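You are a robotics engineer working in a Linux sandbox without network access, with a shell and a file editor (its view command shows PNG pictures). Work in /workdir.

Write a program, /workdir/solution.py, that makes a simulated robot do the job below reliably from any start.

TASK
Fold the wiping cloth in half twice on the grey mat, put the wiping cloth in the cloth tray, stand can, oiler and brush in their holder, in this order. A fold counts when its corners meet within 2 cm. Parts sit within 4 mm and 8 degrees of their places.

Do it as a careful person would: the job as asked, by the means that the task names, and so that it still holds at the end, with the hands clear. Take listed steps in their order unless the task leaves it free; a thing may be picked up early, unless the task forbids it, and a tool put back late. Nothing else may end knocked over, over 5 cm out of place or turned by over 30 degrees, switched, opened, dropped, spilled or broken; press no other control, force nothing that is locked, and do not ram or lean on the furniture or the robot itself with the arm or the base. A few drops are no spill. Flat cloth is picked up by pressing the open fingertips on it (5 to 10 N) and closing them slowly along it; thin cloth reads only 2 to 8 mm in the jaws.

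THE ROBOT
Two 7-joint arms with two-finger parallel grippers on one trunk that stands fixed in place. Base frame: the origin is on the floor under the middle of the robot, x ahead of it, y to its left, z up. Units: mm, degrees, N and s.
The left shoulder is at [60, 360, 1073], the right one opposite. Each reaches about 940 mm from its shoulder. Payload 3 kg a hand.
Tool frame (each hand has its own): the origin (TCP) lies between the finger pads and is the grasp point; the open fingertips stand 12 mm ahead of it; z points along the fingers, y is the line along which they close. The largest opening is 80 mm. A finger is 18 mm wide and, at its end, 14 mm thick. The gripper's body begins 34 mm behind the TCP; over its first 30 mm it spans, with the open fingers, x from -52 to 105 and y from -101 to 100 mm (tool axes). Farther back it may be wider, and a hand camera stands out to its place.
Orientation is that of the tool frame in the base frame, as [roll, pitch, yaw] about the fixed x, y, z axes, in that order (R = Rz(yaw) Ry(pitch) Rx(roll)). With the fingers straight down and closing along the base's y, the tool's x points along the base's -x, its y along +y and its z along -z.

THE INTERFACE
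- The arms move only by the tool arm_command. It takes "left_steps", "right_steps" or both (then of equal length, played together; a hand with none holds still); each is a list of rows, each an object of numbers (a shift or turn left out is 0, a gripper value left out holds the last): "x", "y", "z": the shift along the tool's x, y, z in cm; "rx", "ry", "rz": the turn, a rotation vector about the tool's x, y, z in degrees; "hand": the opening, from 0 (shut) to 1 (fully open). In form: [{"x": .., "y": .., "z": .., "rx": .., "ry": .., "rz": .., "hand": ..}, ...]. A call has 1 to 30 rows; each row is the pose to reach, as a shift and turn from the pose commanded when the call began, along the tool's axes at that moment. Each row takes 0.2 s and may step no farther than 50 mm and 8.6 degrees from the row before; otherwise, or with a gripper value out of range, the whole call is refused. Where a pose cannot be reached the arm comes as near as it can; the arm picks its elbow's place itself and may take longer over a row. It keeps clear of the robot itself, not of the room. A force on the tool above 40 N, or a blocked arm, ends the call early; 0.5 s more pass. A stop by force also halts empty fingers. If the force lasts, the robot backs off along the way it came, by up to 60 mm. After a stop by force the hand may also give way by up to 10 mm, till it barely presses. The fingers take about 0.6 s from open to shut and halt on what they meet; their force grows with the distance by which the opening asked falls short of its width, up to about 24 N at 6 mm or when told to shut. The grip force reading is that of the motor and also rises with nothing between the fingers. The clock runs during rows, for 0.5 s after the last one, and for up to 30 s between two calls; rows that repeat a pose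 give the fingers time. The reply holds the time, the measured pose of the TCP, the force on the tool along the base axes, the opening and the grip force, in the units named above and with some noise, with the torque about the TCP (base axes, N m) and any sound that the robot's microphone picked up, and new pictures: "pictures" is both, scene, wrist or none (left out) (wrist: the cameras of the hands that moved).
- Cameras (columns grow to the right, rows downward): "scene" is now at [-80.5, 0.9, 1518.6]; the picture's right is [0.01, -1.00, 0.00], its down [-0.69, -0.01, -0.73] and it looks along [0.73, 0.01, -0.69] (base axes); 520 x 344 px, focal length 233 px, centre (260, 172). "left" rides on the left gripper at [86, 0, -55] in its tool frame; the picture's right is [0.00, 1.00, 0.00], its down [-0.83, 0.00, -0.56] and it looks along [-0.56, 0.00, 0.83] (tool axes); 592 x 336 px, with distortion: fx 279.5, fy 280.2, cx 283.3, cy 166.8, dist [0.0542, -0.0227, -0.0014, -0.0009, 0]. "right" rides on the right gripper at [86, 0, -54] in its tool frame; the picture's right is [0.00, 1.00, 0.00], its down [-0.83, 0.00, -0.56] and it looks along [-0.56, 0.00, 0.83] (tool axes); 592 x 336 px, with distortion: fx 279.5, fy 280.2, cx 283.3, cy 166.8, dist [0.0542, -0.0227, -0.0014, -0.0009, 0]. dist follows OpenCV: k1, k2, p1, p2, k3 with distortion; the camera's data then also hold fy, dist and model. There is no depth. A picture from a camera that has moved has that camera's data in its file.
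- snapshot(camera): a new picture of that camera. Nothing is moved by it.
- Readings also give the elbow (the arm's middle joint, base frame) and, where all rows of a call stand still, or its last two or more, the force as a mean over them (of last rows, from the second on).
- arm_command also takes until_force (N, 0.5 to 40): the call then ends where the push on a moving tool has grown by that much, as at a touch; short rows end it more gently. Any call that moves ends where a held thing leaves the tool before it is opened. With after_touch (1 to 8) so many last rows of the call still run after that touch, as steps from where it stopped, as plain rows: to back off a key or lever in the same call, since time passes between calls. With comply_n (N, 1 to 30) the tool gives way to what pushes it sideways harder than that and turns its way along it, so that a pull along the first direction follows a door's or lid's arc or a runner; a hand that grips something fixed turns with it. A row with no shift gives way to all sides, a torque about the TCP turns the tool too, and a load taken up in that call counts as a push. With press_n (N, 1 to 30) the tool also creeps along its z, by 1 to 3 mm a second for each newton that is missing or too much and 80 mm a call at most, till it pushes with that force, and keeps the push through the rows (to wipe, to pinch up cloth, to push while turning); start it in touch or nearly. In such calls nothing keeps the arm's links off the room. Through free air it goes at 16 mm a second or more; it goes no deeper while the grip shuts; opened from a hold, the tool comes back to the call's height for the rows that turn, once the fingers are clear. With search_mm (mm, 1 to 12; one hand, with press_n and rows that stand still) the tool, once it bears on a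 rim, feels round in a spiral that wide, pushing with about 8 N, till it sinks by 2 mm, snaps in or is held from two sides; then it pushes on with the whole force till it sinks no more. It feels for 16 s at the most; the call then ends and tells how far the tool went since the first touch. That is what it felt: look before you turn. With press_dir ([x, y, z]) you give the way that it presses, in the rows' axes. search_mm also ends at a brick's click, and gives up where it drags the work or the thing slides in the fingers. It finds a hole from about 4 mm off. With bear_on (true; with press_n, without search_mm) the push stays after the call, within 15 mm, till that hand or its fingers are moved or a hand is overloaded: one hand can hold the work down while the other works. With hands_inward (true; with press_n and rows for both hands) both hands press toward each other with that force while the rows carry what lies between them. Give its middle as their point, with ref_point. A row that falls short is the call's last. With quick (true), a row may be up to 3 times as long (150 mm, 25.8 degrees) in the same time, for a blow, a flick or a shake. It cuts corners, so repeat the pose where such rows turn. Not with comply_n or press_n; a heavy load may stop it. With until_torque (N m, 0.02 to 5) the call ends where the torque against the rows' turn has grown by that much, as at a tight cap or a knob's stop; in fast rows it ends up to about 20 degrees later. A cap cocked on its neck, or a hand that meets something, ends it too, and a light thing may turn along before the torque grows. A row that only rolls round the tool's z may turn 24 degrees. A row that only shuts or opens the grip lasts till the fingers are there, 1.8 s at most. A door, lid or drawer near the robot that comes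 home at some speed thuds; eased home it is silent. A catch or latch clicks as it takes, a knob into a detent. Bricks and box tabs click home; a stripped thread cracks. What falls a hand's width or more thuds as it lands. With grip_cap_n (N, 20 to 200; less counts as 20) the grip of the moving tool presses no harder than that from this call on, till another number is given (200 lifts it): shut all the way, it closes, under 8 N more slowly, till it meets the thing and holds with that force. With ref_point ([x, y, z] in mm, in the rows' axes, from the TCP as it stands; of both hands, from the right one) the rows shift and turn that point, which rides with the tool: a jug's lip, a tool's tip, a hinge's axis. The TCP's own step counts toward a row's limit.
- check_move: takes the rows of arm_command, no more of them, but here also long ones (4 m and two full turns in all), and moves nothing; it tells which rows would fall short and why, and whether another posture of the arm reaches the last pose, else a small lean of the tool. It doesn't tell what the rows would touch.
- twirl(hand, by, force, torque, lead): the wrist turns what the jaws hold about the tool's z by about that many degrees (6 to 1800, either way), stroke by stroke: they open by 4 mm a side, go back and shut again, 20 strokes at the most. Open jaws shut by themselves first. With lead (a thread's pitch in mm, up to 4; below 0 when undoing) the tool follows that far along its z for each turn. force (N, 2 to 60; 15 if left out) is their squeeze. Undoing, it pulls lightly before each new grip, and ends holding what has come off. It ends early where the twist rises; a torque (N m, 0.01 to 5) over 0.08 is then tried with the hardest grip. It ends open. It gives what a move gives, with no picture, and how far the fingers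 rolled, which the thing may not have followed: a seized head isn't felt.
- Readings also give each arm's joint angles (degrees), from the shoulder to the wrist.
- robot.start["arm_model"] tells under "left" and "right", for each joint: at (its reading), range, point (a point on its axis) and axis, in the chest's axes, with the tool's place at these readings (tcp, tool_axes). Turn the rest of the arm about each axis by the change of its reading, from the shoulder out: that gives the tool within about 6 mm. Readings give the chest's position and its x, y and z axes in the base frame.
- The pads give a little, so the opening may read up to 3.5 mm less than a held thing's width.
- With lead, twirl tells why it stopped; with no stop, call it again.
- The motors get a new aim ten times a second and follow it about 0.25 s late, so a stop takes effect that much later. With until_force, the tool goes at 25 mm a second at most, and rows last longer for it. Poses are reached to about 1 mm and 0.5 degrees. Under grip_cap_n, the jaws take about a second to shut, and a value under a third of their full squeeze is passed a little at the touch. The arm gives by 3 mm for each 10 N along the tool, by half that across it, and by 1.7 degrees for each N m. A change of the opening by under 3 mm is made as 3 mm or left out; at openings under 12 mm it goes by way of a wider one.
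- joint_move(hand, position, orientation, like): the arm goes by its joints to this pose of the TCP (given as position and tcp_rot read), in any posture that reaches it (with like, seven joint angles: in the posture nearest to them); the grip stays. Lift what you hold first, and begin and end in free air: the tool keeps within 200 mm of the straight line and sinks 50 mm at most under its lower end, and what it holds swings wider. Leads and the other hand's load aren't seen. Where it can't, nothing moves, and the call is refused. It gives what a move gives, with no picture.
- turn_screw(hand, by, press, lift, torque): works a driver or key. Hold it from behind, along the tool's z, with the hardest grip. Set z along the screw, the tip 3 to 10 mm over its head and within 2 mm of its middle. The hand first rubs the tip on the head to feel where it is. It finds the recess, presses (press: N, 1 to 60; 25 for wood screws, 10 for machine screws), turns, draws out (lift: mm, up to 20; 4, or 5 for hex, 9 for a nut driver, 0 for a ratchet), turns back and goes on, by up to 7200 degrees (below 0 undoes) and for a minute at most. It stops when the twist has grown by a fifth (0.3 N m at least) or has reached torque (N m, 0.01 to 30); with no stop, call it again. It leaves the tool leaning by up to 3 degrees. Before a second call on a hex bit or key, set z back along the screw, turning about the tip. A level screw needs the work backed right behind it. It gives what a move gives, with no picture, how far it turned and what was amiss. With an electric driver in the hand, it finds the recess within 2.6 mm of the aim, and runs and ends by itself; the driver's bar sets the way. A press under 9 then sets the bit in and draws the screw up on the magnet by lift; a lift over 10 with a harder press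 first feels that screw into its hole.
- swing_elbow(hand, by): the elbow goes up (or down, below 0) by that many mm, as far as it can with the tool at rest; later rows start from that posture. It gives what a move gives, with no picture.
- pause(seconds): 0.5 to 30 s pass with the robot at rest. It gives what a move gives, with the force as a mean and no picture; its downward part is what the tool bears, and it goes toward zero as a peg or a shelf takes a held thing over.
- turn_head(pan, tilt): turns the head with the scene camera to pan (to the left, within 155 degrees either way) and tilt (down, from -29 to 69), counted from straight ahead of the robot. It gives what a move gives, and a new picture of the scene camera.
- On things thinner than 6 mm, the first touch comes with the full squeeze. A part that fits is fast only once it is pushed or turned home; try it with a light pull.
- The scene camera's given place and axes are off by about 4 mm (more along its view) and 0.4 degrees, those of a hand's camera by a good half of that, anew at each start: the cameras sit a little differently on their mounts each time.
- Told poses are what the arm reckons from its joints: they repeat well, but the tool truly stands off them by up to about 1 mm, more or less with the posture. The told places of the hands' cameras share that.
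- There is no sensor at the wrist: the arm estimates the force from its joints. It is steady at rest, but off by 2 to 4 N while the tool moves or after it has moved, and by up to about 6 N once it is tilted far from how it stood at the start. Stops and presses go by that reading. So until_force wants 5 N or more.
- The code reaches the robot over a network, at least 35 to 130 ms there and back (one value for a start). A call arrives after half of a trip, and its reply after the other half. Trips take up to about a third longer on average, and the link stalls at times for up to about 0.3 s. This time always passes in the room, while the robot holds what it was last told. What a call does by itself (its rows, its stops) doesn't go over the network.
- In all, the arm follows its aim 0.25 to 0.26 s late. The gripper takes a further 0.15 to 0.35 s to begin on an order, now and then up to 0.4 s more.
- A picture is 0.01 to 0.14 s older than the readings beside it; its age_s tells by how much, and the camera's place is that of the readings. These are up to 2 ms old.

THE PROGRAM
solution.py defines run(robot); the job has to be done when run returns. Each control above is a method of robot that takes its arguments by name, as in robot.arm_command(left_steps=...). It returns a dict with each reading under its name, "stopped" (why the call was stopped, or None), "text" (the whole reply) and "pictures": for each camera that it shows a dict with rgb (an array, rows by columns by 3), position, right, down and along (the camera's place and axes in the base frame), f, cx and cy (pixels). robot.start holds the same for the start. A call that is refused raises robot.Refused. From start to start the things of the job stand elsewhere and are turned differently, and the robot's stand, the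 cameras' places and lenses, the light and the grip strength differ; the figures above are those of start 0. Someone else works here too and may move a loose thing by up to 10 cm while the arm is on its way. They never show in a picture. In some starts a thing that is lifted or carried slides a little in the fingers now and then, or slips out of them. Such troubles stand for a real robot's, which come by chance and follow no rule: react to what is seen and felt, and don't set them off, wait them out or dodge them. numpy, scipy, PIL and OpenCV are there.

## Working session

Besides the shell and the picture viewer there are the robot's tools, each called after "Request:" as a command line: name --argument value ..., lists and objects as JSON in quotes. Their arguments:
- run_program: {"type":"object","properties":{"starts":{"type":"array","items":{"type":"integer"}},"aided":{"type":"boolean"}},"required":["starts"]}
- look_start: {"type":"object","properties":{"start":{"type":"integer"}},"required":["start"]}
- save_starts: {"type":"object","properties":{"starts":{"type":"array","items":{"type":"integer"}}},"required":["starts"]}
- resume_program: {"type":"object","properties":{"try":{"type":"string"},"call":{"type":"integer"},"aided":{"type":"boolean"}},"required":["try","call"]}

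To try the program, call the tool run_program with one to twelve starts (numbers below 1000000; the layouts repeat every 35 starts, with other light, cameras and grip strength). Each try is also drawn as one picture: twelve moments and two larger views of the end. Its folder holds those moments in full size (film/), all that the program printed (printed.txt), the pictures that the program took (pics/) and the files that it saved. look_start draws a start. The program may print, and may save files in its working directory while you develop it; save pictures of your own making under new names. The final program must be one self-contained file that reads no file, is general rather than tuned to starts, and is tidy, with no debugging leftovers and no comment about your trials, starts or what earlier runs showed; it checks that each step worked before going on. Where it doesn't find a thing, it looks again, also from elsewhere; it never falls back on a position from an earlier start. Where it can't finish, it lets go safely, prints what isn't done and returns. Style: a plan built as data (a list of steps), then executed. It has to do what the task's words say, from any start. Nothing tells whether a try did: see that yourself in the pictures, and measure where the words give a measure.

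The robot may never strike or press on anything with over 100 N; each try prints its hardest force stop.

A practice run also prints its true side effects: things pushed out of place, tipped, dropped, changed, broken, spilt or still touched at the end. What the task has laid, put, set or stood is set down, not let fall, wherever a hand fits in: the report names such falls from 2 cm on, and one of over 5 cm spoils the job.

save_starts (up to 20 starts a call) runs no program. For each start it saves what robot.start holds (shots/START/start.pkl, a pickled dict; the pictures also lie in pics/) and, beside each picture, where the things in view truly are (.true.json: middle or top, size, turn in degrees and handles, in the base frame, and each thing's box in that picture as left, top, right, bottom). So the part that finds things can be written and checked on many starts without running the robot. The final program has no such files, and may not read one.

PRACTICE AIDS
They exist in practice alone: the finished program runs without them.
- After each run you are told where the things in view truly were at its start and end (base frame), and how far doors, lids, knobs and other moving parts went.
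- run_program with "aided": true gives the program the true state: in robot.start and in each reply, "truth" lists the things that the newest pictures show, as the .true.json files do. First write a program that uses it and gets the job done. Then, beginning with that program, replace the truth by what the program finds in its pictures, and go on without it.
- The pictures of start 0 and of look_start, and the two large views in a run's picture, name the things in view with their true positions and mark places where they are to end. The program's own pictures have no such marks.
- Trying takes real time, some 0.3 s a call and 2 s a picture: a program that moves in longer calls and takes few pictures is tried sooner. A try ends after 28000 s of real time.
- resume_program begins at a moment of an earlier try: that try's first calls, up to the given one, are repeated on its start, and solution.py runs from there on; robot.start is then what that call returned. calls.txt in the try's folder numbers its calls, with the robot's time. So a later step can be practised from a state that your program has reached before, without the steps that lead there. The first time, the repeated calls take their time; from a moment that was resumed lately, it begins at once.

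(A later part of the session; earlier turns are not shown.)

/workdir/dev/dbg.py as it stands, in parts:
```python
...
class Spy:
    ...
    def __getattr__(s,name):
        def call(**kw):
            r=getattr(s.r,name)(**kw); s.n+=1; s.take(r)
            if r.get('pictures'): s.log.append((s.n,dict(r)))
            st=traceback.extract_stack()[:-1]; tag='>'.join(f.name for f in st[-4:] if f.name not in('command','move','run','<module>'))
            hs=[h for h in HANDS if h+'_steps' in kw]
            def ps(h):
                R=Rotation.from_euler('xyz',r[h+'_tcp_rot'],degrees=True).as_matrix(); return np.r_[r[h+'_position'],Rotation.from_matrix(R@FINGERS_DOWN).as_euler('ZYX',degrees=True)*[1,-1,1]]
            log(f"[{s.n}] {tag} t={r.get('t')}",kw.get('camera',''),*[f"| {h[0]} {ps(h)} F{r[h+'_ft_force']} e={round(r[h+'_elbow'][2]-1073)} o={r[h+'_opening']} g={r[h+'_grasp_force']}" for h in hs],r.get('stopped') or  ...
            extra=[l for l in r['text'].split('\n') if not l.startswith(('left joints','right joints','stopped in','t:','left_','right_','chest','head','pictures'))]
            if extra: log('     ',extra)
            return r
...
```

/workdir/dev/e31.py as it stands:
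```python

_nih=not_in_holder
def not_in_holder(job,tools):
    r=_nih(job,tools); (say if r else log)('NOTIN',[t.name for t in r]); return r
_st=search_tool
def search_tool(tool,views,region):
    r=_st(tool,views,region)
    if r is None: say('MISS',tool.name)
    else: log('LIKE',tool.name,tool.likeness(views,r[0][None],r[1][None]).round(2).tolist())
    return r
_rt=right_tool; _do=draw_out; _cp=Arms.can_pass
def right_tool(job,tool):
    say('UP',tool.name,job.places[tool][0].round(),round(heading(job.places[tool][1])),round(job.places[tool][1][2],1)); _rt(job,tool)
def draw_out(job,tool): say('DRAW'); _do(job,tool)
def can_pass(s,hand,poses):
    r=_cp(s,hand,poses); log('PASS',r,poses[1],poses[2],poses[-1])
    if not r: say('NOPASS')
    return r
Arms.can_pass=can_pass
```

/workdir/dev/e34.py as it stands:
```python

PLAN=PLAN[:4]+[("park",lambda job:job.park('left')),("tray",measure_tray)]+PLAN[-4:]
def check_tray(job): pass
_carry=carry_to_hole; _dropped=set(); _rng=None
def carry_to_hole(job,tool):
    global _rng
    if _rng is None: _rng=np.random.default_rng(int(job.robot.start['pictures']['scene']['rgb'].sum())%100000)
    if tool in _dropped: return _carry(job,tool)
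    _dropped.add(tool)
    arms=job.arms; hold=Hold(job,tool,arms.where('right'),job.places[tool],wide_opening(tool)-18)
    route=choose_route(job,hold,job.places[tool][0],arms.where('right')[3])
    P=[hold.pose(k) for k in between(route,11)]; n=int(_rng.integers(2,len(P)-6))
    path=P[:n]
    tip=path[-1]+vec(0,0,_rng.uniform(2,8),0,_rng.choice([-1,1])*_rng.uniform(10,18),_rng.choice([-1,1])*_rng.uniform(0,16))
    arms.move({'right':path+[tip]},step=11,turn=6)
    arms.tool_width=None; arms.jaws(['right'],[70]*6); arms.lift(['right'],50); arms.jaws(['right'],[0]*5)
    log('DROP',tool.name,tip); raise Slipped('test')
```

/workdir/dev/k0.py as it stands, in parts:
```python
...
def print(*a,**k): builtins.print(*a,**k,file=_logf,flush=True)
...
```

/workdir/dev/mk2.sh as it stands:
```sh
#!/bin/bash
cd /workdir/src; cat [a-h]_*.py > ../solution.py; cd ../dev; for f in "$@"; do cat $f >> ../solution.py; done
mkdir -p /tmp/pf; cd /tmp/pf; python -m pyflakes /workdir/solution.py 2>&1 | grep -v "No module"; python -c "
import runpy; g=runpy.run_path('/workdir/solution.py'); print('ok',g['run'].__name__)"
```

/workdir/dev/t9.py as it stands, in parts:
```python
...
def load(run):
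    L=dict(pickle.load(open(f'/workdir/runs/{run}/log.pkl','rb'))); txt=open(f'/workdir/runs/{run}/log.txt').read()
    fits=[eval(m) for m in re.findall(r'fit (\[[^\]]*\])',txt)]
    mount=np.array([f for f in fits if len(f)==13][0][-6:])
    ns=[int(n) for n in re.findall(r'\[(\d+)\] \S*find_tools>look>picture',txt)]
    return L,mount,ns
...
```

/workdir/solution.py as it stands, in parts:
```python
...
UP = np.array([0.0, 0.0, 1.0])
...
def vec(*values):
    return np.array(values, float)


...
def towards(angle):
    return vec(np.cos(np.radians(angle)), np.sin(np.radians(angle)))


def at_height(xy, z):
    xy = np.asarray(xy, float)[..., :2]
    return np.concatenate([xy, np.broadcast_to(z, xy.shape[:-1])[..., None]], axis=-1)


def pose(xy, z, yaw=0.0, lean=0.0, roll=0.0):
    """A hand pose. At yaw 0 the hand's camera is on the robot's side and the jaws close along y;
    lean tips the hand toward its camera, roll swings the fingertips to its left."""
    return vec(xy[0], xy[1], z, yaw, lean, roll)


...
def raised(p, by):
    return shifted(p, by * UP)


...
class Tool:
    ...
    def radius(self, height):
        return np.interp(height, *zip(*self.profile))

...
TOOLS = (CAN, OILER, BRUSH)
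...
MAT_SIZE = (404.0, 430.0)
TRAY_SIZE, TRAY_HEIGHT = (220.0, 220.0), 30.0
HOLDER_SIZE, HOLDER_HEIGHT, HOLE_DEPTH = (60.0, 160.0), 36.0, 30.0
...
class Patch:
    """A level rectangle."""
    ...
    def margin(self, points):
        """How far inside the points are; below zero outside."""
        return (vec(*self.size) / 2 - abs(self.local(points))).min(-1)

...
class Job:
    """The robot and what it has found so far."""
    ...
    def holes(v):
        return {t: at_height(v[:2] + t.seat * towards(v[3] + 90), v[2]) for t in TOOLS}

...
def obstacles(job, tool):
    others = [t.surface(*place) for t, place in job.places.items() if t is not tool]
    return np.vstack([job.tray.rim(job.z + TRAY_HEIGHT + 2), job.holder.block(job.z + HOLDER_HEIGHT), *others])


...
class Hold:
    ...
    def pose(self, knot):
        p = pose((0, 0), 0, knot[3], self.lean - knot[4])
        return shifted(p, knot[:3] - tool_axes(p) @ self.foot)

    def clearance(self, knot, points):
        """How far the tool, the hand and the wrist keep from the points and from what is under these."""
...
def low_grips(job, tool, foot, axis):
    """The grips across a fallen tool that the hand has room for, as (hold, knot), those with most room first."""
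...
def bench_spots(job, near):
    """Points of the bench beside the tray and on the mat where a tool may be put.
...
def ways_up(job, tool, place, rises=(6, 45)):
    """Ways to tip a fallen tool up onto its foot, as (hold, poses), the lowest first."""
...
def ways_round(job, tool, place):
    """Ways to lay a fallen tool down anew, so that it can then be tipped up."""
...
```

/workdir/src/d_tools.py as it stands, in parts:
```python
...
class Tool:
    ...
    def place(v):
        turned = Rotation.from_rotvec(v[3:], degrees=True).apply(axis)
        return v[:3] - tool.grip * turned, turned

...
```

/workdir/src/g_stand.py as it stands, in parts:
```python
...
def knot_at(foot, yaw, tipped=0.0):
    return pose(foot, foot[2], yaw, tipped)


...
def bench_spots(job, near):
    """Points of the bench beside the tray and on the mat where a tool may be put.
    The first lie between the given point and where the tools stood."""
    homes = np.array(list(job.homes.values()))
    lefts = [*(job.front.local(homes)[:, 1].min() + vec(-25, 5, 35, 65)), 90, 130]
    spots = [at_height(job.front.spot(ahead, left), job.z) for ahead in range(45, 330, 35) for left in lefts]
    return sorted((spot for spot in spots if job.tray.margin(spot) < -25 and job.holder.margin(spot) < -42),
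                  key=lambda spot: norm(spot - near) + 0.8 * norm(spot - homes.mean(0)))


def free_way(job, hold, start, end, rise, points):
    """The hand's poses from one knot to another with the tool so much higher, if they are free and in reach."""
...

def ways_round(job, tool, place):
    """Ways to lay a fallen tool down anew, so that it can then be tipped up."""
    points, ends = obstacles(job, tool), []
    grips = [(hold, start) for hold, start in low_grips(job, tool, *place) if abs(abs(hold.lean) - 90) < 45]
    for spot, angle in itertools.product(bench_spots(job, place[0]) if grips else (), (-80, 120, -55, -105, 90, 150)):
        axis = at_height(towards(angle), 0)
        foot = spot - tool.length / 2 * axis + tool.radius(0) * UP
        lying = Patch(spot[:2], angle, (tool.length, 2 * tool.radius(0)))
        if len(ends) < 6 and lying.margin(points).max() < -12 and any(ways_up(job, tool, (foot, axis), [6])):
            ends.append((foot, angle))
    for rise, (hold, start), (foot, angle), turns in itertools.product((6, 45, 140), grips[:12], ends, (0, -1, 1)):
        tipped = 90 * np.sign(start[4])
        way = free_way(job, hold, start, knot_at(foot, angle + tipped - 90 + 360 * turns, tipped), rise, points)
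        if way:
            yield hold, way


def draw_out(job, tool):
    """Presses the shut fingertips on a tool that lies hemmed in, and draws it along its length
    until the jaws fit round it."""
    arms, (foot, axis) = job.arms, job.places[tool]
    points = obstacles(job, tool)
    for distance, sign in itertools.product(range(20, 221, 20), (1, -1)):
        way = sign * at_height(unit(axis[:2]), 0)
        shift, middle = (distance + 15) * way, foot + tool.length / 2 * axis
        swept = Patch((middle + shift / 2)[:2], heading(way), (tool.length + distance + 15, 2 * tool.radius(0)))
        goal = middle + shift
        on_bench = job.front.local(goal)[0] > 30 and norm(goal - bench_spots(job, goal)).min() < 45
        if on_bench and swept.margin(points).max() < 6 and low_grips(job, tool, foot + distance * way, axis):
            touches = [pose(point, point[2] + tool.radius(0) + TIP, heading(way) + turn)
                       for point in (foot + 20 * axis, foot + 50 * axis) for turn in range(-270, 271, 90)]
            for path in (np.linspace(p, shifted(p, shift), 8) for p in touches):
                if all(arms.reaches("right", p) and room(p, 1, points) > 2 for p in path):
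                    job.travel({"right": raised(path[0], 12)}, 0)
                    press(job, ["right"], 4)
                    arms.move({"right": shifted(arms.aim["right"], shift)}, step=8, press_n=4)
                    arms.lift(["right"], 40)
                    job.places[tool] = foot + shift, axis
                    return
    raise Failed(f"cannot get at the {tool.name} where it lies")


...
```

Request:
run_program --starts '[8,12,17,21,26,30,33,5]' --aided true

```text
start 8: the program ran to its end; ended at 165 s after 68 calls; force stops 0; side effects: none; picture: runs/052_start8/film.png
truly, at the start (base frame, mm): wiping cloth middle [765.0, 195.0, 742.0], its own corners [[604.0, 327.0, 741.0], [633.0, 33.0, 741.0], [926.0, 79.0, 741.0], [899.0, 343.0, 741.0]], 95% lying open; grey mat top [760.0, 200.0, 740.0], turned -90.0 degrees; cloth tray top [818.0, -135.0, 744.0], turned -90.0 degrees; cleaner can middle [646.0, -303.0, 802.0], turned -76.0 degrees; oiler middle [798.0, -352.0, 792.0], turned -103.0 degrees; dusting brush middle [818.0, -302.0, 799.0], turned -71.0 degrees; cloth tray middle [818.0, -135.0, 755.0], turned -90.0 degrees
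truly, at the end (base frame, mm): wiping cloth middle [765.0, 195.0, 742.0], its own corners [[604.0, 327.0, 741.0], [633.0, 33.0, 741.0], [926.0, 79.0, 741.0], [899.0, 343.0, 741.0]], 95% lying open; grey mat top [760.0, 200.0, 740.0], turned -90.0 degrees; cloth tray top [818.0, -135.0, 744.0], turned -90.0 degrees; cleaner can middle [682.0, -269.0, 760.0], turned -99.0 degrees; oiler middle [798.0, -352.0, 792.0], turned -103.0 degrees; dusting brush middle [818.0, -302.0, 799.0], turned -71.0 degrees
UP can [ 621. -259.  760.] -9 -0.0
ERROR stand the can in the holder KeyError('right_tcp_rot')
[549.4 -12.9]

start 12: the program ran to its end; ended at 290 s after 116 calls; force stops 0; side effects: none; picture: runs/052_start12/film.png
truly, at the start (base frame, mm): wiping cloth middle [765.0, 195.0, 742.0], its own corners [[604.0, 327.0, 741.0], [633.0, 33.0, 741.0], [926.0, 79.0, 741.0], [899.0, 343.0, 741.0]], 95% lying open; grey mat top [760.0, 200.0, 740.0], turned -90.0 degrees; cloth tray top [818.0, -135.0, 744.0], turned -90.0 degrees; cleaner can middle [626.0, -275.0, 802.0], turned -117.0 degrees; oiler middle [839.0, -296.0, 792.0], turned -81.0 degrees; dusting brush middle [744.0, -302.0, 799.0], turned -112.0 degrees
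truly, at the end (base frame, mm): wiping cloth middle [765.0, 195.0, 742.0], its own corners [[604.0, 327.0, 741.0], [633.0, 33.0, 741.0], [926.0, 79.0, 741.0], [899.0, 343.0, 741.0]], 95% lying open; grey mat top [760.0, 200.0, 740.0], turned -90.0 degrees; cloth tray top [818.0, -135.0, 744.0], turned -90.0 degrees; cleaner can middle [641.0, -83.0, 808.0], turned -116.0 degrees; oiler middle [674.0, -363.0, 754.0], turned 39.0 degrees; dusting brush middle [744.0, -302.0, 799.0], turned -112.0 degrees
UP oiler [ 642. -322.  754.] -51 -0.0
ERROR stand the oiler in the holder KeyError('right_tcp_rot')
[550. -16.]

start 17: the program ran to its end; ended at 240 s after 110 calls; force stops 0; side effects: ck can on the floor; picture: runs/052_start17/film.png
truly, at the start (base frame, mm): wiping cloth middle [765.0, 195.0, 742.0], its own corners [[604.0, 327.0, 741.0], [633.0, 33.0, 741.0], [926.0, 79.0, 741.0], [899.0, 343.0, 741.0]], 95% lying open; grey mat top [760.0, 200.0, 740.0], turned -90.0 degrees; cloth tray top [818.0, -135.0, 744.0], turned -90.0 degrees; cleaner can middle [631.0, -284.0, 802.0], turned -88.0 degrees; oiler middle [721.0, -332.0, 792.0], turned -67.0 degrees; dusting brush middle [805.0, -322.0, 799.0], turned -83.0 degrees; cloth tray middle [818.0, -135.0, 755.0], turned -90.0 degrees
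truly, at the end (base frame, mm): wiping cloth middle [765.0, 195.0, 742.0], its own corners [[604.0, 327.0, 741.0], [633.0, 33.0, 741.0], [926.0, 79.0, 741.0], [899.0, 343.0, 741.0]], 95% lying open; grey mat top [760.0, 200.0, 740.0], turned -90.0 degrees; cloth tray top [818.0, -135.0, 744.0], turned -90.0 degrees; cleaner can middle [365.0, -148.0, 20.0], turned -95.0 degrees; oiler middle [721.0, -332.0, 792.0], turned -67.0 degrees; dusting brush middle [805.0, -322.0, 799.0], turned -83.0 degrees; cloth tray middle [818.0, -135.0, 755.0], turned -90.0 degrees
NOTIN ['can']
MISS can
MISS can
MISS can
MISS can
MISS can
MISS can
ERROR stand the can in the holder Failed('cannot find the can')
[551.  -15.3]

start 21: the program ran to its end; ended at 168 s after 68 calls; force stops 0; side effects: none; picture: runs/052_start21/film.png
truly, at the start (base frame, mm): wiping cloth middle [765.0, 195.0, 742.0], its own corners [[604.0, 327.0, 741.0], [633.0, 33.0, 741.0], [926.0, 79.0, 741.0], [899.0, 343.0, 741.0]], 95% lying open; grey mat top [760.0, 200.0, 740.0], turned -90.0 degrees; cloth tray top [818.0, -135.0, 744.0], turned -90.0 degrees; cleaner can middle [630.0, -337.0, 802.0], turned -79.0 degrees; oiler middle [710.0, -331.0, 792.0], turned -75.0 degrees; dusting brush middle [793.0, -309.0, 799.0], turned -72.0 degrees
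truly, at the end (base frame, mm): wiping cloth middle [765.0, 195.0, 742.0], its own corners [[604.0, 327.0, 741.0], [633.0, 33.0, 741.0], [926.0, 79.0, 741.0], [899.0, 343.0, 741.0]], 95% lying open; grey mat top [760.0, 200.0, 740.0], turned -90.0 degrees; cloth tray top [818.0, -135.0, 744.0], turned -90.0 degrees; cleaner can middle [599.0, -294.0, 760.0], turned -100.0 degrees; oiler middle [710.0, -331.0, 792.0], turned -75.0 degrees; dusting brush middle [793.0, -309.0, 799.0], turned -72.0 degrees
UP can [ 659. -304.  760.] 170 -0.0
ERROR stand the can in the holder KeyError('right_tcp_rot')
[549.4 -14.4]

start 26: the program ran to its end; ended at 272 s after 117 calls; force stops 0; side effects: none; picture: runs/052_start26/film.png
truly, at the start (base frame, mm): wiping cloth middle [765.0, 195.0, 742.0], its own corners [[604.0, 327.0, 741.0], [633.0, 33.0, 741.0], [926.0, 79.0, 741.0], [899.0, 343.0, 741.0]], 95% lying open; grey mat top [760.0, 200.0, 740.0], turned -90.0 degrees; cloth tray top [818.0, -135.0, 744.0], turned -90.0 degrees; cleaner can middle [658.0, -334.0, 802.0], turned -63.0 degrees; oiler middle [721.0, -289.0, 792.0], turned -100.0 degrees; dusting brush middle [821.0, -274.0, 799.0], turned -78.0 degrees; cloth tray middle [818.0, -135.0, 755.0], turned -90.0 degrees
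truly, at the end (base frame, mm): wiping cloth middle [765.0, 195.0, 742.0], its own corners [[604.0, 327.0, 741.0], [633.0, 33.0, 741.0], [926.0, 79.0, 741.0], [899.0, 343.0, 741.0]], 95% lying open; grey mat top [760.0, 200.0, 740.0], turned -90.0 degrees; cloth tray top [818.0, -135.0, 744.0], turned -90.0 degrees; cleaner can middle [641.0, -83.0, 808.0], turned -64.0 degrees; oiler middle [737.0, -302.0, 754.0], turned -129.0 degrees; dusting brush middle [821.0, -274.0, 799.0], turned -78.0 degrees
UP oiler [ 697. -269.  756.] -39 -0.0
ERROR stand the oiler in the holder KeyError('right_tcp_rot')
[551.2 -15.5]

start 30: the program ran to its end; ended at 246 s after 110 calls; force stops 0; side effects: ck can on the floor; picture: runs/052_start30/film.png
truly, at the start (base frame, mm): wiping cloth middle [765.0, 195.0, 742.0], its own corners [[604.0, 327.0, 741.0], [633.0, 33.0, 741.0], [926.0, 79.0, 741.0], [899.0, 343.0, 741.0]], 95% lying open; grey mat top [760.0, 200.0, 740.0], turned -90.0 degrees; cloth tray top [818.0, -135.0, 744.0], turned -90.0 degrees; cleaner can middle [606.0, -334.0, 802.0], turned -94.0 degrees; oiler middle [723.0, -290.0, 792.0], turned -74.0 degrees; dusting brush middle [771.0, -314.0, 799.0], turned -108.0 degrees; cloth tray middle [818.0, -135.0, 755.0], turned -90.0 degrees
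truly, at the end (base frame, mm): wiping cloth middle [765.0, 195.0, 742.0], its own corners [[604.0, 327.0, 741.0], [633.0, 33.0, 741.0], [926.0, 79.0, 741.0], [899.0, 343.0, 741.0]], 95% lying open; grey mat top [760.0, 200.0, 740.0], turned -90.0 degrees; cloth tray top [818.0, -135.0, 744.0], turned -90.0 degrees; cleaner can middle [277.0, -189.0, 20.0], turned -89.0 degrees; oiler middle [723.0, -290.0, 792.0], turned -74.0 degrees; dusting brush middle [771.0, -314.0, 799.0], turned -108.0 degrees; cloth tray middle [818.0, -135.0, 755.0], turned -90.0 degrees
NOTIN ['can']
MISS can
MISS can
MISS can
MISS can
MISS can
MISS can
ERROR stand the can in the holder Failed('cannot find the can')
[549.2 -13.2]

start 33: the program ran to its end; ended at 274 s after 100 calls; force stops 0; side effects: none; picture: runs/052_start33/film.png
truly, at the start (base frame, mm): wiping cloth middle [765.0, 195.0, 742.0], its own corners [[604.0, 327.0, 741.0], [633.0, 33.0, 741.0], [926.0, 79.0, 741.0], [899.0, 343.0, 741.0]], 95% lying open; grey mat top [760.0, 200.0, 740.0], turned -90.0 degrees; cloth tray top [818.0, -135.0, 744.0], turned -90.0 degrees; cleaner can middle [635.0, -315.0, 802.0], turned -101.0 degrees; oiler middle [714.0, -278.0, 792.0], turned -103.0 degrees; dusting brush middle [781.0, -290.0, 799.0], turned -50.0 degrees
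truly, at the end (base frame, mm): wiping cloth middle [765.0, 198.0, 743.0], its own corners [[604.0, 327.0, 741.0], [636.0, 55.0, 741.0], [922.0, 75.0, 741.0], [899.0, 343.0, 741.0]], 91% lying open; grey mat top [760.0, 200.0, 740.0], turned -90.0 degrees; cloth tray top [822.0, -135.0, 744.0], turned -90.0 degrees; cleaner can middle [690.0, 40.0, 760.0], turned 1.0 degrees; oiler middle [714.0, -278.0, 792.0], turned -103.0 degrees; dusting brush middle [781.0, -290.0, 799.0], turned -50.0 degrees
NOTIN ['can']
UP can [ 691. -205.  777.] 90 -0.0
DRAW
UP can [ 691. -205.  759.] 90 0.0
DRAW
UP can [690. -23. 759.] 91 -0.0
ERROR stand the can in the holder KeyError('right_tcp_rot')
[549.6 -16.3]

start 5: the program ran to its end; ended at 177 s after 71 calls; force stops 0; side effects: none; picture: runs/052_start5/film.png
truly, at the start (base frame, mm): wiping cloth middle [765.0, 195.0, 742.0], its own corners [[604.0, 327.0, 741.0], [633.0, 33.0, 741.0], [926.0, 79.0, 741.0], [899.0, 343.0, 741.0]], 95% lying open; grey mat top [760.0, 200.0, 740.0], turned -90.0 degrees; cloth tray top [818.0, -135.0, 744.0], turned -90.0 degrees; cleaner can middle [646.0, -328.0, 802.0], turned -85.0 degrees; oiler middle [732.0, -332.0, 792.0], turned -68.0 degrees; dusting brush middle [739.0, -285.0, 799.0], turned -76.0 degrees
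truly, at the end (base frame, mm): wiping cloth middle [765.0, 195.0, 742.0], its own corners [[604.0, 327.0, 741.0], [633.0, 33.0, 741.0], [926.0, 79.0, 741.0], [899.0, 343.0, 741.0]], 95% lying open; grey mat top [760.0, 200.0, 740.0], turned -90.0 degrees; cloth tray top [818.0, -135.0, 744.0], turned -90.0 degrees; cleaner can middle [639.0, -260.0, 779.0], turned 35.0 degrees; oiler middle [732.0, -332.0, 792.0], turned -68.0 degrees; dusting brush middle [739.0, -285.0, 799.0], turned -76.0 degrees
NOTIN ['can']
UP can [ 642. -203.  803.] -94 -0.4
DRAW
ERROR stand the can in the holder Failed('cannot get at the can where it lies')
[551.  -14.5]
```

```bash
cd /workdir/dev; sed -i "s/hs=\[h for h in HANDS if h+'_steps' in kw\]/hs=[h for h in HANDS if h+'_steps' in kw and h+'_position' in r]/" dbg.py; ./mk2.sh dbg.py; cat > t13.py <<'EOF'
import runpy,pickle,sys,json,time,numpy as np
g=runpy.run_path('/workdir/solution.py'); globals().update({k:v for k,v in g.items() if not k.startswith('__') and k not in('log',)})
class R:
    start=pickle.load(open('/workdir/shots/0/start.pkl','rb'))
def mk(homes,k,foot,h,e):
    job=Job(R); job.z=740.
    job.mat=Patch(vec(760,200),0,MAT_SIZE); job.tray=Patch(vec(818,-135.),0,TRAY_SIZE); job.holder=Patch(vec(641.8,-134.6),0,HOLDER_SIZE); job.front=Patch(vec(550,-15.),0,(0,0))
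    job.holes={t:at_height(job.holder.spot(0,t.seat),776) for t in TOOLS}
    job.homes={t:at_height(vec(*p),740) for t,p in zip(TOOLS,homes)}; tool=TOOLS[k]
    job.places={t:((job.holes[t]-30*UP) if i<k else job.homes[t],UP) for i,t in enumerate(TOOLS)}
    job.places[tool]=vec(*foot),np.r_[towards(h)*np.sqrt(1-e*e),e]
    return job,tool
if __name__=='__main__':
    job,tool=mk([(646,-328),(732,-332),(739,-285)],0,(642,-203,803),-94,-0.39)
    for h,k in low_grips(job,tool,*job.places[tool]): print(h.pose(k),round(h.lean),[round(h.clearance(raised(k,r),obstacles(job,tool))) for r in (6,45,140)])
    print(next(ways_up(job,tool,job.places[tool]),None)); print(next(ways_round(job,tool,job.places[tool]),None))
    for spot in bench_spots(job,job.places[tool][0]):
      for angle in (-80, 120, -55, -105, 90, 150):
        axis = at_height(towards(angle), 0); foot = spot - tool.length / 2 * axis + tool.radius(0) * UP
        if Patch(spot[:2], angle, (tool.length, 2 * tool.radius(0))).margin(obstacles(job,tool)).max()<-12 and any(ways_up(job, tool, (foot, axis), [6])): print(spot,angle)
EOF
cd /tmp/pf; python /workdir/dev/t13.py
```

```text
ok run
[ 640.6 -223.7  794.2  -94.   -10.     0. ] 103 [-6, 21, 93]
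[ 640.6 -223.7  794.2   86.    10.     0. ] -103 [-6, 21, 93]
[ 640.6 -223.7  794.2   86.   -40.     0. ] -153 [-6, 49, 95]
[ 640.6 -223.7  794.2   86.     0.     0. ] -113 [-6, 28, 93]
[ 640.6 -223.7  794.2   86.   -50.     0. ] -163 [-6, 50, 94]
[ 640.6 -223.7  794.2   86.   -30.     0. ] -143 [-6, 48, 95]
[ 640.6 -223.7  794.2   86.   -10.     0. ] -123 [-6, 35, 93]
[ 640.6 -223.7  794.2   86.   -20.     0. ] -133 [-6, 42, 94]
None
None
[ 665. -327.  740.] -80
[ 665. -327.  740.] -105
[ 630. -297.  740.] -105
[ 595. -267.  740.] 150
[ 630. -327.  740.] -80
[ 630. -327.  740.] -105
[ 595. -297.  740.] -80
[ 595. -297.  740.] -105
[ 595. -297.  740.] 150
[ 665. -357.  740.] -80
[ 665. -357.  740.] -55
[ 665. -357.  740.] -105
[ 665. -357.  740.] 150
[ 595. -327.  740.] -80
[ 595. -327.  740.] -105
[ 595. -327.  740.] 150
[ 630. -357.  740.] -80
[ 630. -357.  740.] 120
[ 630. -357.  740.] -55
[ 630. -357.  740.] -105
[ 630. -357.  740.] 150
[ 595. -357.  740.] -80
[ 595. -357.  740.] 120
[ 595. -357.  740.] -55
[ 595. -357.  740.] -105
[ 595. -357.  740.] 90
[ 595. -357.  740.] 150
[ 805. -327.  740.] -105
[ 805. -357.  740.] -105
[ 840. -327.  740.] -105
[ 840. -357.  740.] -105
[665.  75. 740.] 150
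[700.  75. 740.] 150
[630.  75. 740.] 120
[630.  75. 740.] 150
[595.  75. 740.] 120
[595.  75. 740.] -55
[595.  75. 740.] 150
[665. 115. 740.] 150
[700. 115. 740.] 150
[630. 115. 740.] -55
[630. 115. 740.] 150
[735. 115. 740.] -80
[595. 115. 740.] 120
[595. 115. 740.] -55
[595. 115. 740.] 150
```

```bash
cd /workdir; python - <<'EOF'
p='src/g_stand.py'; s=open(p).read()
a=s.index('def ways_round('); b=s.index('def draw_out(')
s=s[:a]+'''def ways_round(job, tool, place):
    """Ways to lay a fallen tool down anew, so that it can then be tipped up."""
    points, spots = obstacles(job, tool), bench_spots(job, place[0])
    grips = [(hold, start) for hold, start in low_grips(job, tool, *place) if abs(abs(hold.lean) - 90) < 45]
    for rise, spot, angle in itertools.product((6, 45, 140), spots, (-80, 120, -55, -105, 90, 150)):
        if Patch(spot[:2], angle, (tool.length, 2 * tool.radius(0))).margin(points).max() > -12:
            continue
        axis = at_height(towards(angle), 0)
        foot = spot - tool.length / 2 * axis + tool.radius(0) * UP
        for hold, start in grips[:12]:
            tipped = 90 * np.sign(start[4])
            end = knot_at(foot, (angle + tipped) % 360 - 90 - 360 * (angle + tipped) % 360 // 360, tipped)
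            way = free_way(job, hold, start, end, rise, points)
            if way:
                if any(ways_up(job, tool, (foot, axis), [6])):
                    yield hold, way
                break


'''+s[b:]
s=s.replace("(angle + tipped) % 360 - 90 - 360 * (angle + tipped) % 360 // 360","(angle + tipped + 50) % 360 - 140")
s=s.replace("range(45, 330, 35)","range(60, 330, 35)")
open(p,'w').write(s)
EOF
cd dev; ./mk2.sh dbg.py; cd /tmp/pf; python /workdir/dev/t13.py | sed -n 9,10p | cut -c1-200;  OMP_NUM_THREADS=1 timeout 570 python /workdir/dev/t12.py 200
```

```text
ok run
None
(<<run_path>.Hold object at 0x7ff5c91084d0>, [array([ 640.6, -223.7,  794.2,  -94. ,  -10. ,    0. ]), array([ 640.6, -223.7,  800.2,  -94. ,  -10. ,    0. ]), array([ 638.2, -237. ,  796.4,  -89.1,  
[(('brush', 'DR6U6'), 2), (('brush', 'R6U6'), 44), (('brush', 'U6'), 28), (('can', 'DR45U6'), 2), (('can', 'DR6U6'), 2), (('can', 'R45U6'), 1), (('can', 'R6U6'), 32), (('can', 'U45'), 2), (('can', 'U6'), 16), (('oiler', 'DR6U6'), 1), (('oiler', 'R140U6'), 1), (('oiler', 'R6U6'), 30), (('oiler', 'U45'), 5), (('oiler', 'U6'), 34)] 9.098516464233398 0.672417004108429
oiler R140U6 [ 752.1 -320.6  754. ] 323 [ 626. -275.] [ 839. -296.] [ 744. -302.]
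```

```bash
cd /workdir/dev; sed -i "s/_rng.choice(\[-1,1\])\*_rng.uniform(10,18)/(-1 if tool is CAN else _rng.choice([-1,1]))*_rng.uniform(11,19)/" e34.py; ./mk2.sh dbg.py e31.py e34.py
```

```text
ok run
```

Request:
run_program --starts '[8,12,17,21,26,30,33,5]' --aided true

```text
start 8: the program ran to its end; ended at 702 s after 295 calls; force stops 0; side effects: ck brush on the floor; picture: runs/053_start8/film.png
truly, at the start (base frame, mm): wiping cloth middle [765.0, 195.0, 742.0], its own corners [[604.0, 327.0, 741.0], [633.0, 33.0, 741.0], [926.0, 79.0, 741.0], [899.0, 343.0, 741.0]], 95% lying open; grey mat top [760.0, 200.0, 740.0], turned -90.0 degrees; cloth tray top [818.0, -135.0, 744.0], turned -90.0 degrees; cleaner can middle [646.0, -303.0, 802.0], turned -76.0 degrees; oiler middle [798.0, -352.0, 792.0], turned -103.0 degrees; dusting brush middle [818.0, -302.0, 799.0], turned -71.0 degrees; cloth tray middle [818.0, -135.0, 755.0], turned -90.0 degrees
truly, at the end (base frame, mm): wiping cloth middle [765.0, 195.0, 742.0], its own corners [[604.0, 327.0, 741.0], [633.0, 33.0, 741.0], [926.0, 79.0, 741.0], [899.0, 343.0, 741.0]], 95% lying open; grey mat top [760.0, 200.0, 740.0], turned -90.0 degrees; cloth tray top [818.0, -135.0, 744.0], turned -90.0 degrees; cleaner can middle [641.0, -84.0, 808.0], turned 10.0 degrees; oiler middle [641.0, -143.0, 798.0], turned 90.0 degrees; dusting brush middle [970.0, -526.0, 11.0], turned -48.0 degrees
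UP can [ 724. -401.  759.] 59 0.0
UP can [ 677. -439.  759.] 90 0.0
UP oiler [ 636. -268.  756.] -154 -0.0
UP oiler [ 614. -243.  755.] -55 -0.0
UP oiler [ 640. -265.  754.] -90 -0.0
MISS brush
MISS brush
MISS brush
ERROR stand the brush in the holder Failed("a pose is out of the arm's reach")
[549.3 -12.9]

start 12: the program ran to its end; ended at 522 s after 226 calls; force stops 0; side effects: none; picture: runs/053_start12/film.png
truly, at the start (base frame, mm): wiping cloth middle [765.0, 195.0, 742.0], its own corners [[604.0, 327.0, 741.0], [633.0, 33.0, 741.0], [926.0, 79.0, 741.0], [899.0, 343.0, 741.0]], 95% lying open; grey mat top [760.0, 200.0, 740.0], turned -90.0 degrees; cloth tray top [818.0, -135.0, 744.0], turned -90.0 degrees; cleaner can middle [626.0, -275.0, 802.0], turned -117.0 degrees; oiler middle [839.0, -296.0, 792.0], turned -81.0 degrees; dusting brush middle [744.0, -302.0, 799.0], turned -112.0 degrees
truly, at the end (base frame, mm): wiping cloth middle [765.0, 195.0, 742.0], its own corners [[604.0, 327.0, 741.0], [633.0, 33.0, 741.0], [926.0, 79.0, 741.0], [899.0, 343.0, 741.0]], 95% lying open; grey mat top [760.0, 200.0, 740.0], turned -90.0 degrees; cloth tray top [818.0, -135.0, 744.0], turned -90.0 degrees; cleaner can middle [641.0, -83.0, 808.0], turned -117.0 degrees; oiler middle [642.0, -144.0, 798.0], turned -15.0 degrees; dusting brush middle [642.0, -192.0, 805.0], turned 43.0 degrees
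UP brush [ 712. -277.  750.] 168 0.0
UP brush [ 683. -247.  751.] -54 -0.0
[550.  -16.1]

start 17: the program ran to its end; ended at 396 s after 231 calls; force stops 0; side effects: ck oiler is still touched; picture: runs/053_start17/film.png
truly, at the start (base frame, mm): wiping cloth middle [765.0, 195.0, 742.0], its own corners [[604.0, 327.0, 741.0], [633.0, 33.0, 741.0], [926.0, 79.0, 741.0], [899.0, 343.0, 741.0]], 95% lying open; grey mat top [760.0, 200.0, 740.0], turned -90.0 degrees; cloth tray top [818.0, -135.0, 744.0], turned -90.0 degrees; cleaner can middle [631.0, -284.0, 802.0], turned -88.0 degrees; oiler middle [721.0, -332.0, 792.0], turned -67.0 degrees; dusting brush middle [805.0, -322.0, 799.0], turned -83.0 degrees; cloth tray middle [818.0, -135.0, 755.0], turned -90.0 degrees
truly, at the end (base frame, mm): wiping cloth middle [765.0, 195.0, 742.0], its own corners [[604.0, 327.0, 741.0], [633.0, 33.0, 741.0], [926.0, 79.0, 741.0], [899.0, 343.0, 741.0]], 95% lying open; grey mat top [760.0, 200.0, 740.0], turned -90.0 degrees; cloth tray top [818.0, -135.0, 744.0], turned -90.0 degrees; cleaner can middle [641.0, -83.0, 808.0], turned -89.0 degrees; oiler middle [641.0, -148.0, 833.0], turned -39.0 degrees; dusting brush middle [805.0, -322.0, 799.0], turned -83.0 degrees; cloth tray middle [818.0, -135.0, 755.0], turned -90.0 degrees
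NOTIN ['can']
ERROR stand the oiler in the holder Failed('the oiler does not go into its hole')
[550.8 -15.3]

start 21: the program ran to its end; ended at 180 s after 71 calls; force stops 0; side effects: none; picture: runs/053_start21/film.png
truly, at the start (base frame, mm): wiping cloth middle [765.0, 195.0, 742.0], its own corners [[604.0, 327.0, 741.0], [633.0, 33.0, 741.0], [926.0, 79.0, 741.0], [899.0, 343.0, 741.0]], 95% lying open; grey mat top [760.0, 200.0, 740.0], turned -90.0 degrees; cloth tray top [818.0, -135.0, 744.0], turned -90.0 degrees; cleaner can middle [630.0, -337.0, 802.0], turned -79.0 degrees; oiler middle [710.0, -331.0, 792.0], turned -75.0 degrees; dusting brush middle [793.0, -309.0, 799.0], turned -72.0 degrees
truly, at the end (base frame, mm): wiping cloth middle [765.0, 195.0, 742.0], its own corners [[604.0, 327.0, 741.0], [633.0, 33.0, 741.0], [926.0, 79.0, 741.0], [899.0, 343.0, 741.0]], 95% lying open; grey mat top [760.0, 200.0, 740.0], turned -90.0 degrees; cloth tray top [818.0, -135.0, 744.0], turned -90.0 degrees; cleaner can middle [769.0, -209.0, 775.0], turned 115.0 degrees; oiler middle [710.0, -331.0, 792.0], turned -75.0 degrees; dusting brush middle [793.0, -309.0, 799.0], turned -72.0 degrees
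NOTIN ['can']
UP can [ 713. -233.  790.] 24 -0.2
DRAW
ERROR stand the can in the holder Failed('cannot get at the can where it lies')
[549.6 -14.2]

start 26: the program ran to its end; ended at 854 s after 352 calls; force stops 0; side effects: none; picture: runs/053_start26/film.png
truly, at the start (base frame, mm): wiping cloth middle [765.0, 195.0, 742.0], its own corners [[604.0, 327.0, 741.0], [633.0, 33.0, 741.0], [926.0, 79.0, 741.0], [899.0, 343.0, 741.0]], 95% lying open; grey mat top [760.0, 200.0, 740.0], turned -90.0 degrees; cloth tray top [818.0, -135.0, 744.0], turned -90.0 degrees; cleaner can middle [658.0, -334.0, 802.0], turned -63.0 degrees; oiler middle [721.0, -289.0, 792.0], turned -100.0 degrees; dusting brush middle [821.0, -274.0, 799.0], turned -78.0 degrees; cloth tray middle [818.0, -135.0, 755.0], turned -90.0 degrees
truly, at the end (base frame, mm): wiping cloth middle [765.0, 195.0, 742.0], its own corners [[604.0, 327.0, 741.0], [633.0, 33.0, 741.0], [926.0, 79.0, 741.0], [899.0, 343.0, 741.0]], 95% lying open; grey mat top [760.0, 200.0, 740.0], turned -90.0 degrees; cloth tray top [818.0, -135.0, 744.0], turned -90.0 degrees; cleaner can middle [641.0, -84.0, 808.0], turned 26.0 degrees; oiler middle [641.0, -144.0, 798.0], turned -106.0 degrees; dusting brush middle [642.0, -193.0, 805.0], turned 78.0 degrees
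UP can [ 639. -353.  760.] 22 -0.0
UP can [ 685. -410.  760.] 120 0.0
UP oiler [ 705. -363.  755.] -56 -0.0
UP oiler [ 708. -277.  755.] -80 -0.0
UP oiler [ 656. -322.  755.] -117 -0.0
UP oiler [ 643. -278.  755.] -90 -0.0
UP brush [ 697. -277.  751.] -140 0.0
UP brush [ 684. -249.  752.] -54 -0.0
[551.1 -15.5]

start 30: the program ran to its end; ended at 498 s after 226 calls; force stops 0; side effects: ck brush on the floor; picture: runs/053_start30/film.png
truly, at the start (base frame, mm): wiping cloth middle [765.0, 195.0, 742.0], its own corners [[604.0, 327.0, 741.0], [633.0, 33.0, 741.0], [926.0, 79.0, 741.0], [899.0, 343.0, 741.0]], 95% lying open; grey mat top [760.0, 200.0, 740.0], turned -90.0 degrees; cloth tray top [818.0, -135.0, 744.0], turned -90.0 degrees; cleaner can middle [606.0, -334.0, 802.0], turned -94.0 degrees; oiler middle [723.0, -290.0, 792.0], turned -74.0 degrees; dusting brush middle [771.0, -314.0, 799.0], turned -108.0 degrees; cloth tray middle [818.0, -135.0, 755.0], turned -90.0 degrees
truly, at the end (base frame, mm): wiping cloth middle [765.0, 195.0, 742.0], its own corners [[604.0, 327.0, 741.0], [633.0, 33.0, 741.0], [926.0, 79.0, 741.0], [899.0, 343.0, 741.0]], 95% lying open; grey mat top [760.0, 200.0, 740.0], turned -90.0 degrees; cloth tray top [818.0, -135.0, 744.0], turned -90.0 degrees; cleaner can middle [642.0, -82.0, 808.0], turned -96.0 degrees; oiler middle [641.0, -143.0, 798.0], turned -43.0 degrees; dusting brush middle [608.0, -1216.0, 11.0], turned 45.0 degrees; cloth tray middle [818.0, -135.0, 755.0], turned -90.0 degrees
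NOTIN ['can']
UP can [ 579. -205.  748.] 7 0.9
MISS brush
MISS brush
MISS brush
MISS brush
MISS brush
MISS brush
ERROR stand the brush in the holder Failed('cannot find the brush')
[549.6 -13.2]

start 33: the program ran to its end; ended at 811 s after 334 calls; force stops 0; side effects: none; picture: runs/053_start33/film.png
truly, at the start (base frame, mm): wiping cloth middle [765.0, 195.0, 742.0], its own corners [[604.0, 327.0, 741.0], [633.0, 33.0, 741.0], [926.0, 79.0, 741.0], [899.0, 343.0, 741.0]], 95% lying open; grey mat top [760.0, 200.0, 740.0], turned -90.0 degrees; cloth tray top [818.0, -135.0, 744.0], turned -90.0 degrees; cleaner can middle [635.0, -315.0, 802.0], turned -101.0 degrees; oiler middle [714.0, -278.0, 792.0], turned -103.0 degrees; dusting brush middle [781.0, -290.0, 799.0], turned -50.0 degrees
truly, at the end (base frame, mm): wiping cloth middle [765.0, 195.0, 742.0], its own corners [[604.0, 327.0, 741.0], [633.0, 33.0, 741.0], [926.0, 79.0, 741.0], [899.0, 343.0, 741.0]], 95% lying open; grey mat top [760.0, 200.0, 740.0], turned -90.0 degrees; cloth tray top [818.0, -135.0, 744.0], turned -90.0 degrees; cleaner can middle [641.0, -83.0, 808.0], turned -160.0 degrees; oiler middle [641.0, -144.0, 798.0], turned -104.0 degrees; dusting brush middle [642.0, -193.0, 805.0], turned -30.0 degrees
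UP can [ 618. -322.  761.] 23 -0.0
UP can [ 632. -248.  759.] -80 0.0
UP oiler [ 725. -313.  755.] 25 -0.0
UP oiler [ 683. -268.  755.] -54 -0.0
UP brush [ 767. -366.  752.] -20 -0.0
UP brush [ 739. -282.  750.] -80 0.0
UP brush [ 719. -269.  750.] -119 0.0
UP brush [ 678. -262.  752.] -53 -0.0
[549.6 -16.4]

start 5: the program ran to its end; ended at 250 s after 110 calls; force stops 0; side effects: ck can on the floor; picture: runs/053_start5/film.png
truly, at the start (base frame, mm): wiping cloth middle [765.0, 195.0, 742.0], its own corners [[604.0, 327.0, 741.0], [633.0, 33.0, 741.0], [926.0, 79.0, 741.0], [899.0, 343.0, 741.0]], 95% lying open; grey mat top [760.0, 200.0, 740.0], turned -90.0 degrees; cloth tray top [818.0, -135.0, 744.0], turned -90.0 degrees; cleaner can middle [646.0, -328.0, 802.0], turned -85.0 degrees; oiler middle [732.0, -332.0, 792.0], turned -68.0 degrees; dusting brush middle [739.0, -285.0, 799.0], turned -76.0 degrees
truly, at the end (base frame, mm): wiping cloth middle [765.0, 195.0, 742.0], its own corners [[604.0, 327.0, 741.0], [633.0, 33.0, 741.0], [926.0, 79.0, 741.0], [899.0, 343.0, 741.0]], 95% lying open; grey mat top [760.0, 200.0, 740.0], turned -90.0 degrees; cloth tray top [818.0, -135.0, 744.0], turned -90.0 degrees; cleaner can middle [259.0, -197.0, 20.0], turned -90.0 degrees; oiler middle [732.0, -332.0, 792.0], turned -68.0 degrees; dusting brush middle [739.0, -285.0, 799.0], turned -76.0 degrees; cloth tray middle [818.0, -135.0, 755.0], turned -90.0 degrees
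NOTIN ['can']
MISS can
MISS can
MISS can
MISS can
MISS can
MISS can
ERROR stand the can in the holder Failed('cannot find the can')
[551.1 -14.6]
```

```bash
cd /workdir; awk '/^STEP stand the oiler/{f=1} f' runs/053_start17/log.txt | grep -v "taken\|picture" | cut -c1-215 | sed -n '1,200p' | awk '/^DROP/{f=1} f' | head -70
```

```text
DROP oiler [ 659.9 -269.5  839.    33.7    6.    -9.7]
[110] stand_in_holder>after_slip>jaws t=257.1  | r [ 659.8 -270.2  888.9   33.6    6.3   -9.7] F[-0.2, -1.5, 1.1] e=265 o=36.0 g=0.0 
[111] after_slip>lift t=258.7  | r [ 659.8 -270.   949.    33.6    6.3   -9.7] F[0.4, -2.0, 1.6] e=285 o=36.0 g=0.0 
[112] park>travel t=261.2  | r [ 450.2 -430.3 1049.9    0.1   -0.2    0.1] F[-0.3, 0.5, 1.5] e=321 o=36.0 g=0.0 
[113] stand_in_holder>park>swing t=262.3  
[114] look>travel t=265.8  | r [ 691.7 -408.1 1038.1   70.1   12.1    0.1] F[-1.8, -0.8, 1.7] e=284 o=36.0 g=0.1 
[116] look>travel t=269.2  | r [ 614.4 -296.  1038.3    0.2   12.2   -0.1] F[0.8, -1.0, 0.9] e=318 o=36.0 g=0.1 
[118] look>travel t=272.5  | r [ 682.8 -189.1 1038.1  -65.    11.8   -0.2] F[-0.8, -2.0, 1.3] e=276 o=36.0 g=0.1 
   share 0.87
   share 0.28
   share 0.88
LIKE oiler [0.4699999988079071]
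   share 0.88
   share 0.95
   share 0.35
   share 0.95
LIKE brush [0.8999999761581421]
   share 0.95
FIND oiler at [ 651. -293.  740.] tilt 0 err [-0.1 -0.8 -0.1] 0.0
FIND brush at [ 805. -322.  740.] tilt 0 err [ 0.7 -0.7 -0.1] 0.0
GRIP [ 650.9 -293.8  822.9   30.    20.     0. ] 58.865958858659575
[120] pick_up>travel t=283.2  | r [ 650.9 -293.8  869.    30.2   19.9   -0.2] F[0.3, -0.3, 0.4] e=261 o=36.0 g=0.0 
   share 0.94
STILL True oiler at [ 651. -293.  740.] tilt 0 err [-0.3 -0.4 -0.1] 0.0
[122] stand_in_holder>pick_up t=285.6  | r [ 650.7 -293.6  825.5   30.2   19.9   -0.2] F[-0.8, -0.4, 2.8] e=238 o=36.0 g=0.1 
[123] stand_in_holder>pick_up t=286.7  | r [ 650.8 -293.3  823.7   29.6   20.3    0.2] F[-0.4, 0.8, 2.1] e=237 o=36.0 g=0.1 
   share 0.89
STILL True oiler at [ 651. -293.  740.] tilt 0 err [ 0.1 -0.2 -0.1] 0.0
[125] stand_in_holder>pick_up t=287.7  | r [ 650.7 -293.4  823.7   29.6   20.3    0.2] F[-0.2, 0.9, 2.0] e=237 o=36.0 g=0.1 
[126] pick_up>close_on>jaws t=290.4  | r [ 650.8 -293.1  823.4   29.6   20.3    0.2] F[0.7, 0.2, 1.6] e=237 o=15.2 g=22.6 
ROUTE [ 651.1 -293.2  749.9   29.6] [ 649.3 -284.9  749.9   29.6] [ 644.7 -264.   749.9   29.6] [ 642.  -251.5  749.9   44.8] [ 642.  -251.5  785.8   60. ] [ 642.  -144.   785.8   60. ]
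[127] carry_to_hole>carry_to_hole t=294.2  | r [ 642.2 -251.5  868.9   59.9   20.2   -0.2] F[-0.5, 0.2, 0.1] e=250 o=14.8 g=21.7 
   share 0.2
   share 0.88
HOLD oiler change [5.3 0.  8.3] err [-1.6  0.5 -1.2] true tilt 5 est 5.0
[129] carry_to_hole>carry_to_hole t=296.9  | r [ 642.3 -143.9  879.5   60.1   21.4    0.1] F[-0.8, -2.2, 0.4] e=244 o=14.8 g=21.9 
[130] carry_to_hole>insert t=298.1  | r [ 642.3 -143.8  876.2   60.2   21.4    0.1] F[0.0, -0.2, 1.0] e=243 o=14.8 g=21.7 
   share 0.32
   share 0.17
HOLD oiler change [0. 0. 0.] err [-1.9  2.1 -0.9] true tilt 5 est 4.5
[132] carry_to_hole>insert t=299.3  | r [ 642.3 -144.2  872.9   60.2   21.4    0.1] F[0.3, 0.7, 2.8] e=241 o=14.8 g=21.8 
[133] carry_to_hole>insert t=300.9  | r [ 642.5 -144.4  868.5   60.2   21.4    0. ] F[1.1, -1.0, 2.9] e=239 o=14.8 g=21.6 stopped in row 5 (right hand): the force on the tool changed by as much as was asked; the com
[134] carry_to_hole>insert t=301.9  | r [ 641.7 -144.3  873.3   59.6   21.9    0.1] F[-0.5, -0.6, -0.2] e=242 o=14.8 g=21.8 
   share 0.27
   share 0.3
HOLD oiler change [0. 0. 0.] err [-1.1  2.4 -0.8] true tilt 4 est 4.5
[136] carry_to_hole>insert t=303.1  | r [ 641.  -145.6  873.1   59.7   21.9    0.1] F[0.2, -2.5, 0.6] e=242 o=14.8 g=21.9 
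[137] carry_to_hole>insert t=304.6  | r [ 640.7 -145.7  868.5   59.6   21.9    0.1] F[-0.4, -0.5, 2.4] e=240 o=14.8 g=22.5 stopped in row 4 (right hand): the force on the tool changed by as much as was asked; the co
[138] carry_to_hole>insert t=305.5  | r [ 640.5 -145.5  873.8   60.2   21.4    0. ] F[-1.4, -0.2, -0.6] e=243 o=14.8 g=21.9 
   share 0.3
   share 0.32
HOLD oiler change [0. 0. 0.] err [-0.6  2.4 -0.3] true tilt 4 est 4.6
[140] carry_to_hole>insert t=306.9  | r [ 642.4 -142.9  872.7   60.2   21.4    0. ] F[-0.5, -0.7, 1.1] e=241 o=14.8 g=22.3 
[141] carry_to_hole>insert t=308.3  | r [ 642.8 -143.1  868.2   60.2   21.4    0. ] F[-1.4, 1.1, 2.3] e=239 o=14.8 g=21.6 stopped in row 4 (right hand): the force on the tool changed by as much as was asked; the com
[142] carry_to_hole>insert t=309.2  | r [ 642.7 -143.3  873.4   59.7   21.7    0.1] F[-0.7, -1.8, 0.4] e=241 o=14.8 g=22.7 
   share 0.32
   share 0.38
HOLD oiler change [0. 0. 0.] err [-1.3  2.1 -0.7] true tilt 4 est 4.5
[144] carry_to_hole>insert t=310.5  | r [ 640.5 -143.8  873.    59.8   21.7    0.1] F[-0.1, 1.4, 1.5] e=242 o=14.8 g=22.2 
[145] carry_to_hole>insert t=312.0  | r [ 640.7 -144.   868.1   59.8   21.7    0.1] F[0.1, 0.0, 1.6] e=240 o=14.8 g=21.9 stopped in row 5 (right hand): the force on the tool changed by as much as was asked; the comm
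[146] carry_to_hole>insert t=313.0  | r [ 640.6 -143.7  873.7   60.5   21.8   -0.4] F[0.0, 0.0, -1.1] e=243 o=14.8 g=22.3 
   share 0.32
   share 0.28
HOLD oiler change [0. 0. 0.] err [ 0.4  3.4 -0.4] true tilt 5 est 5.0
[148] carry_to_hole>insert t=314.2  | r [ 642.  -145.5  872.7   60.3   21.7    0.1] F[-1.4, -0.3, 0.8] e=241 o=14.8 g=21.7 
[149] carry_to_hole>insert t=315.7  | r [ 642.7 -146.1  868.3   60.3   21.7    0.1] F[0.5, 0.3, 2.9] e=239 o=14.8 g=21.9 stopped in row 5 (right hand): the force on the tool changed by as much as was asked; the comm
[150] carry_to_hole>insert t=316.6  | r [ 642.4 -145.7  873.7   59.8   21.7    0.1] F[-0.1, 0.7, 0.7] e=242 o=14.8 g=22.2 
   share 0.25
   share 0.35
HOLD oiler change [0. 0. 0.] err [-0.6  3.7 -0.4] true tilt 4 est 4.5
```

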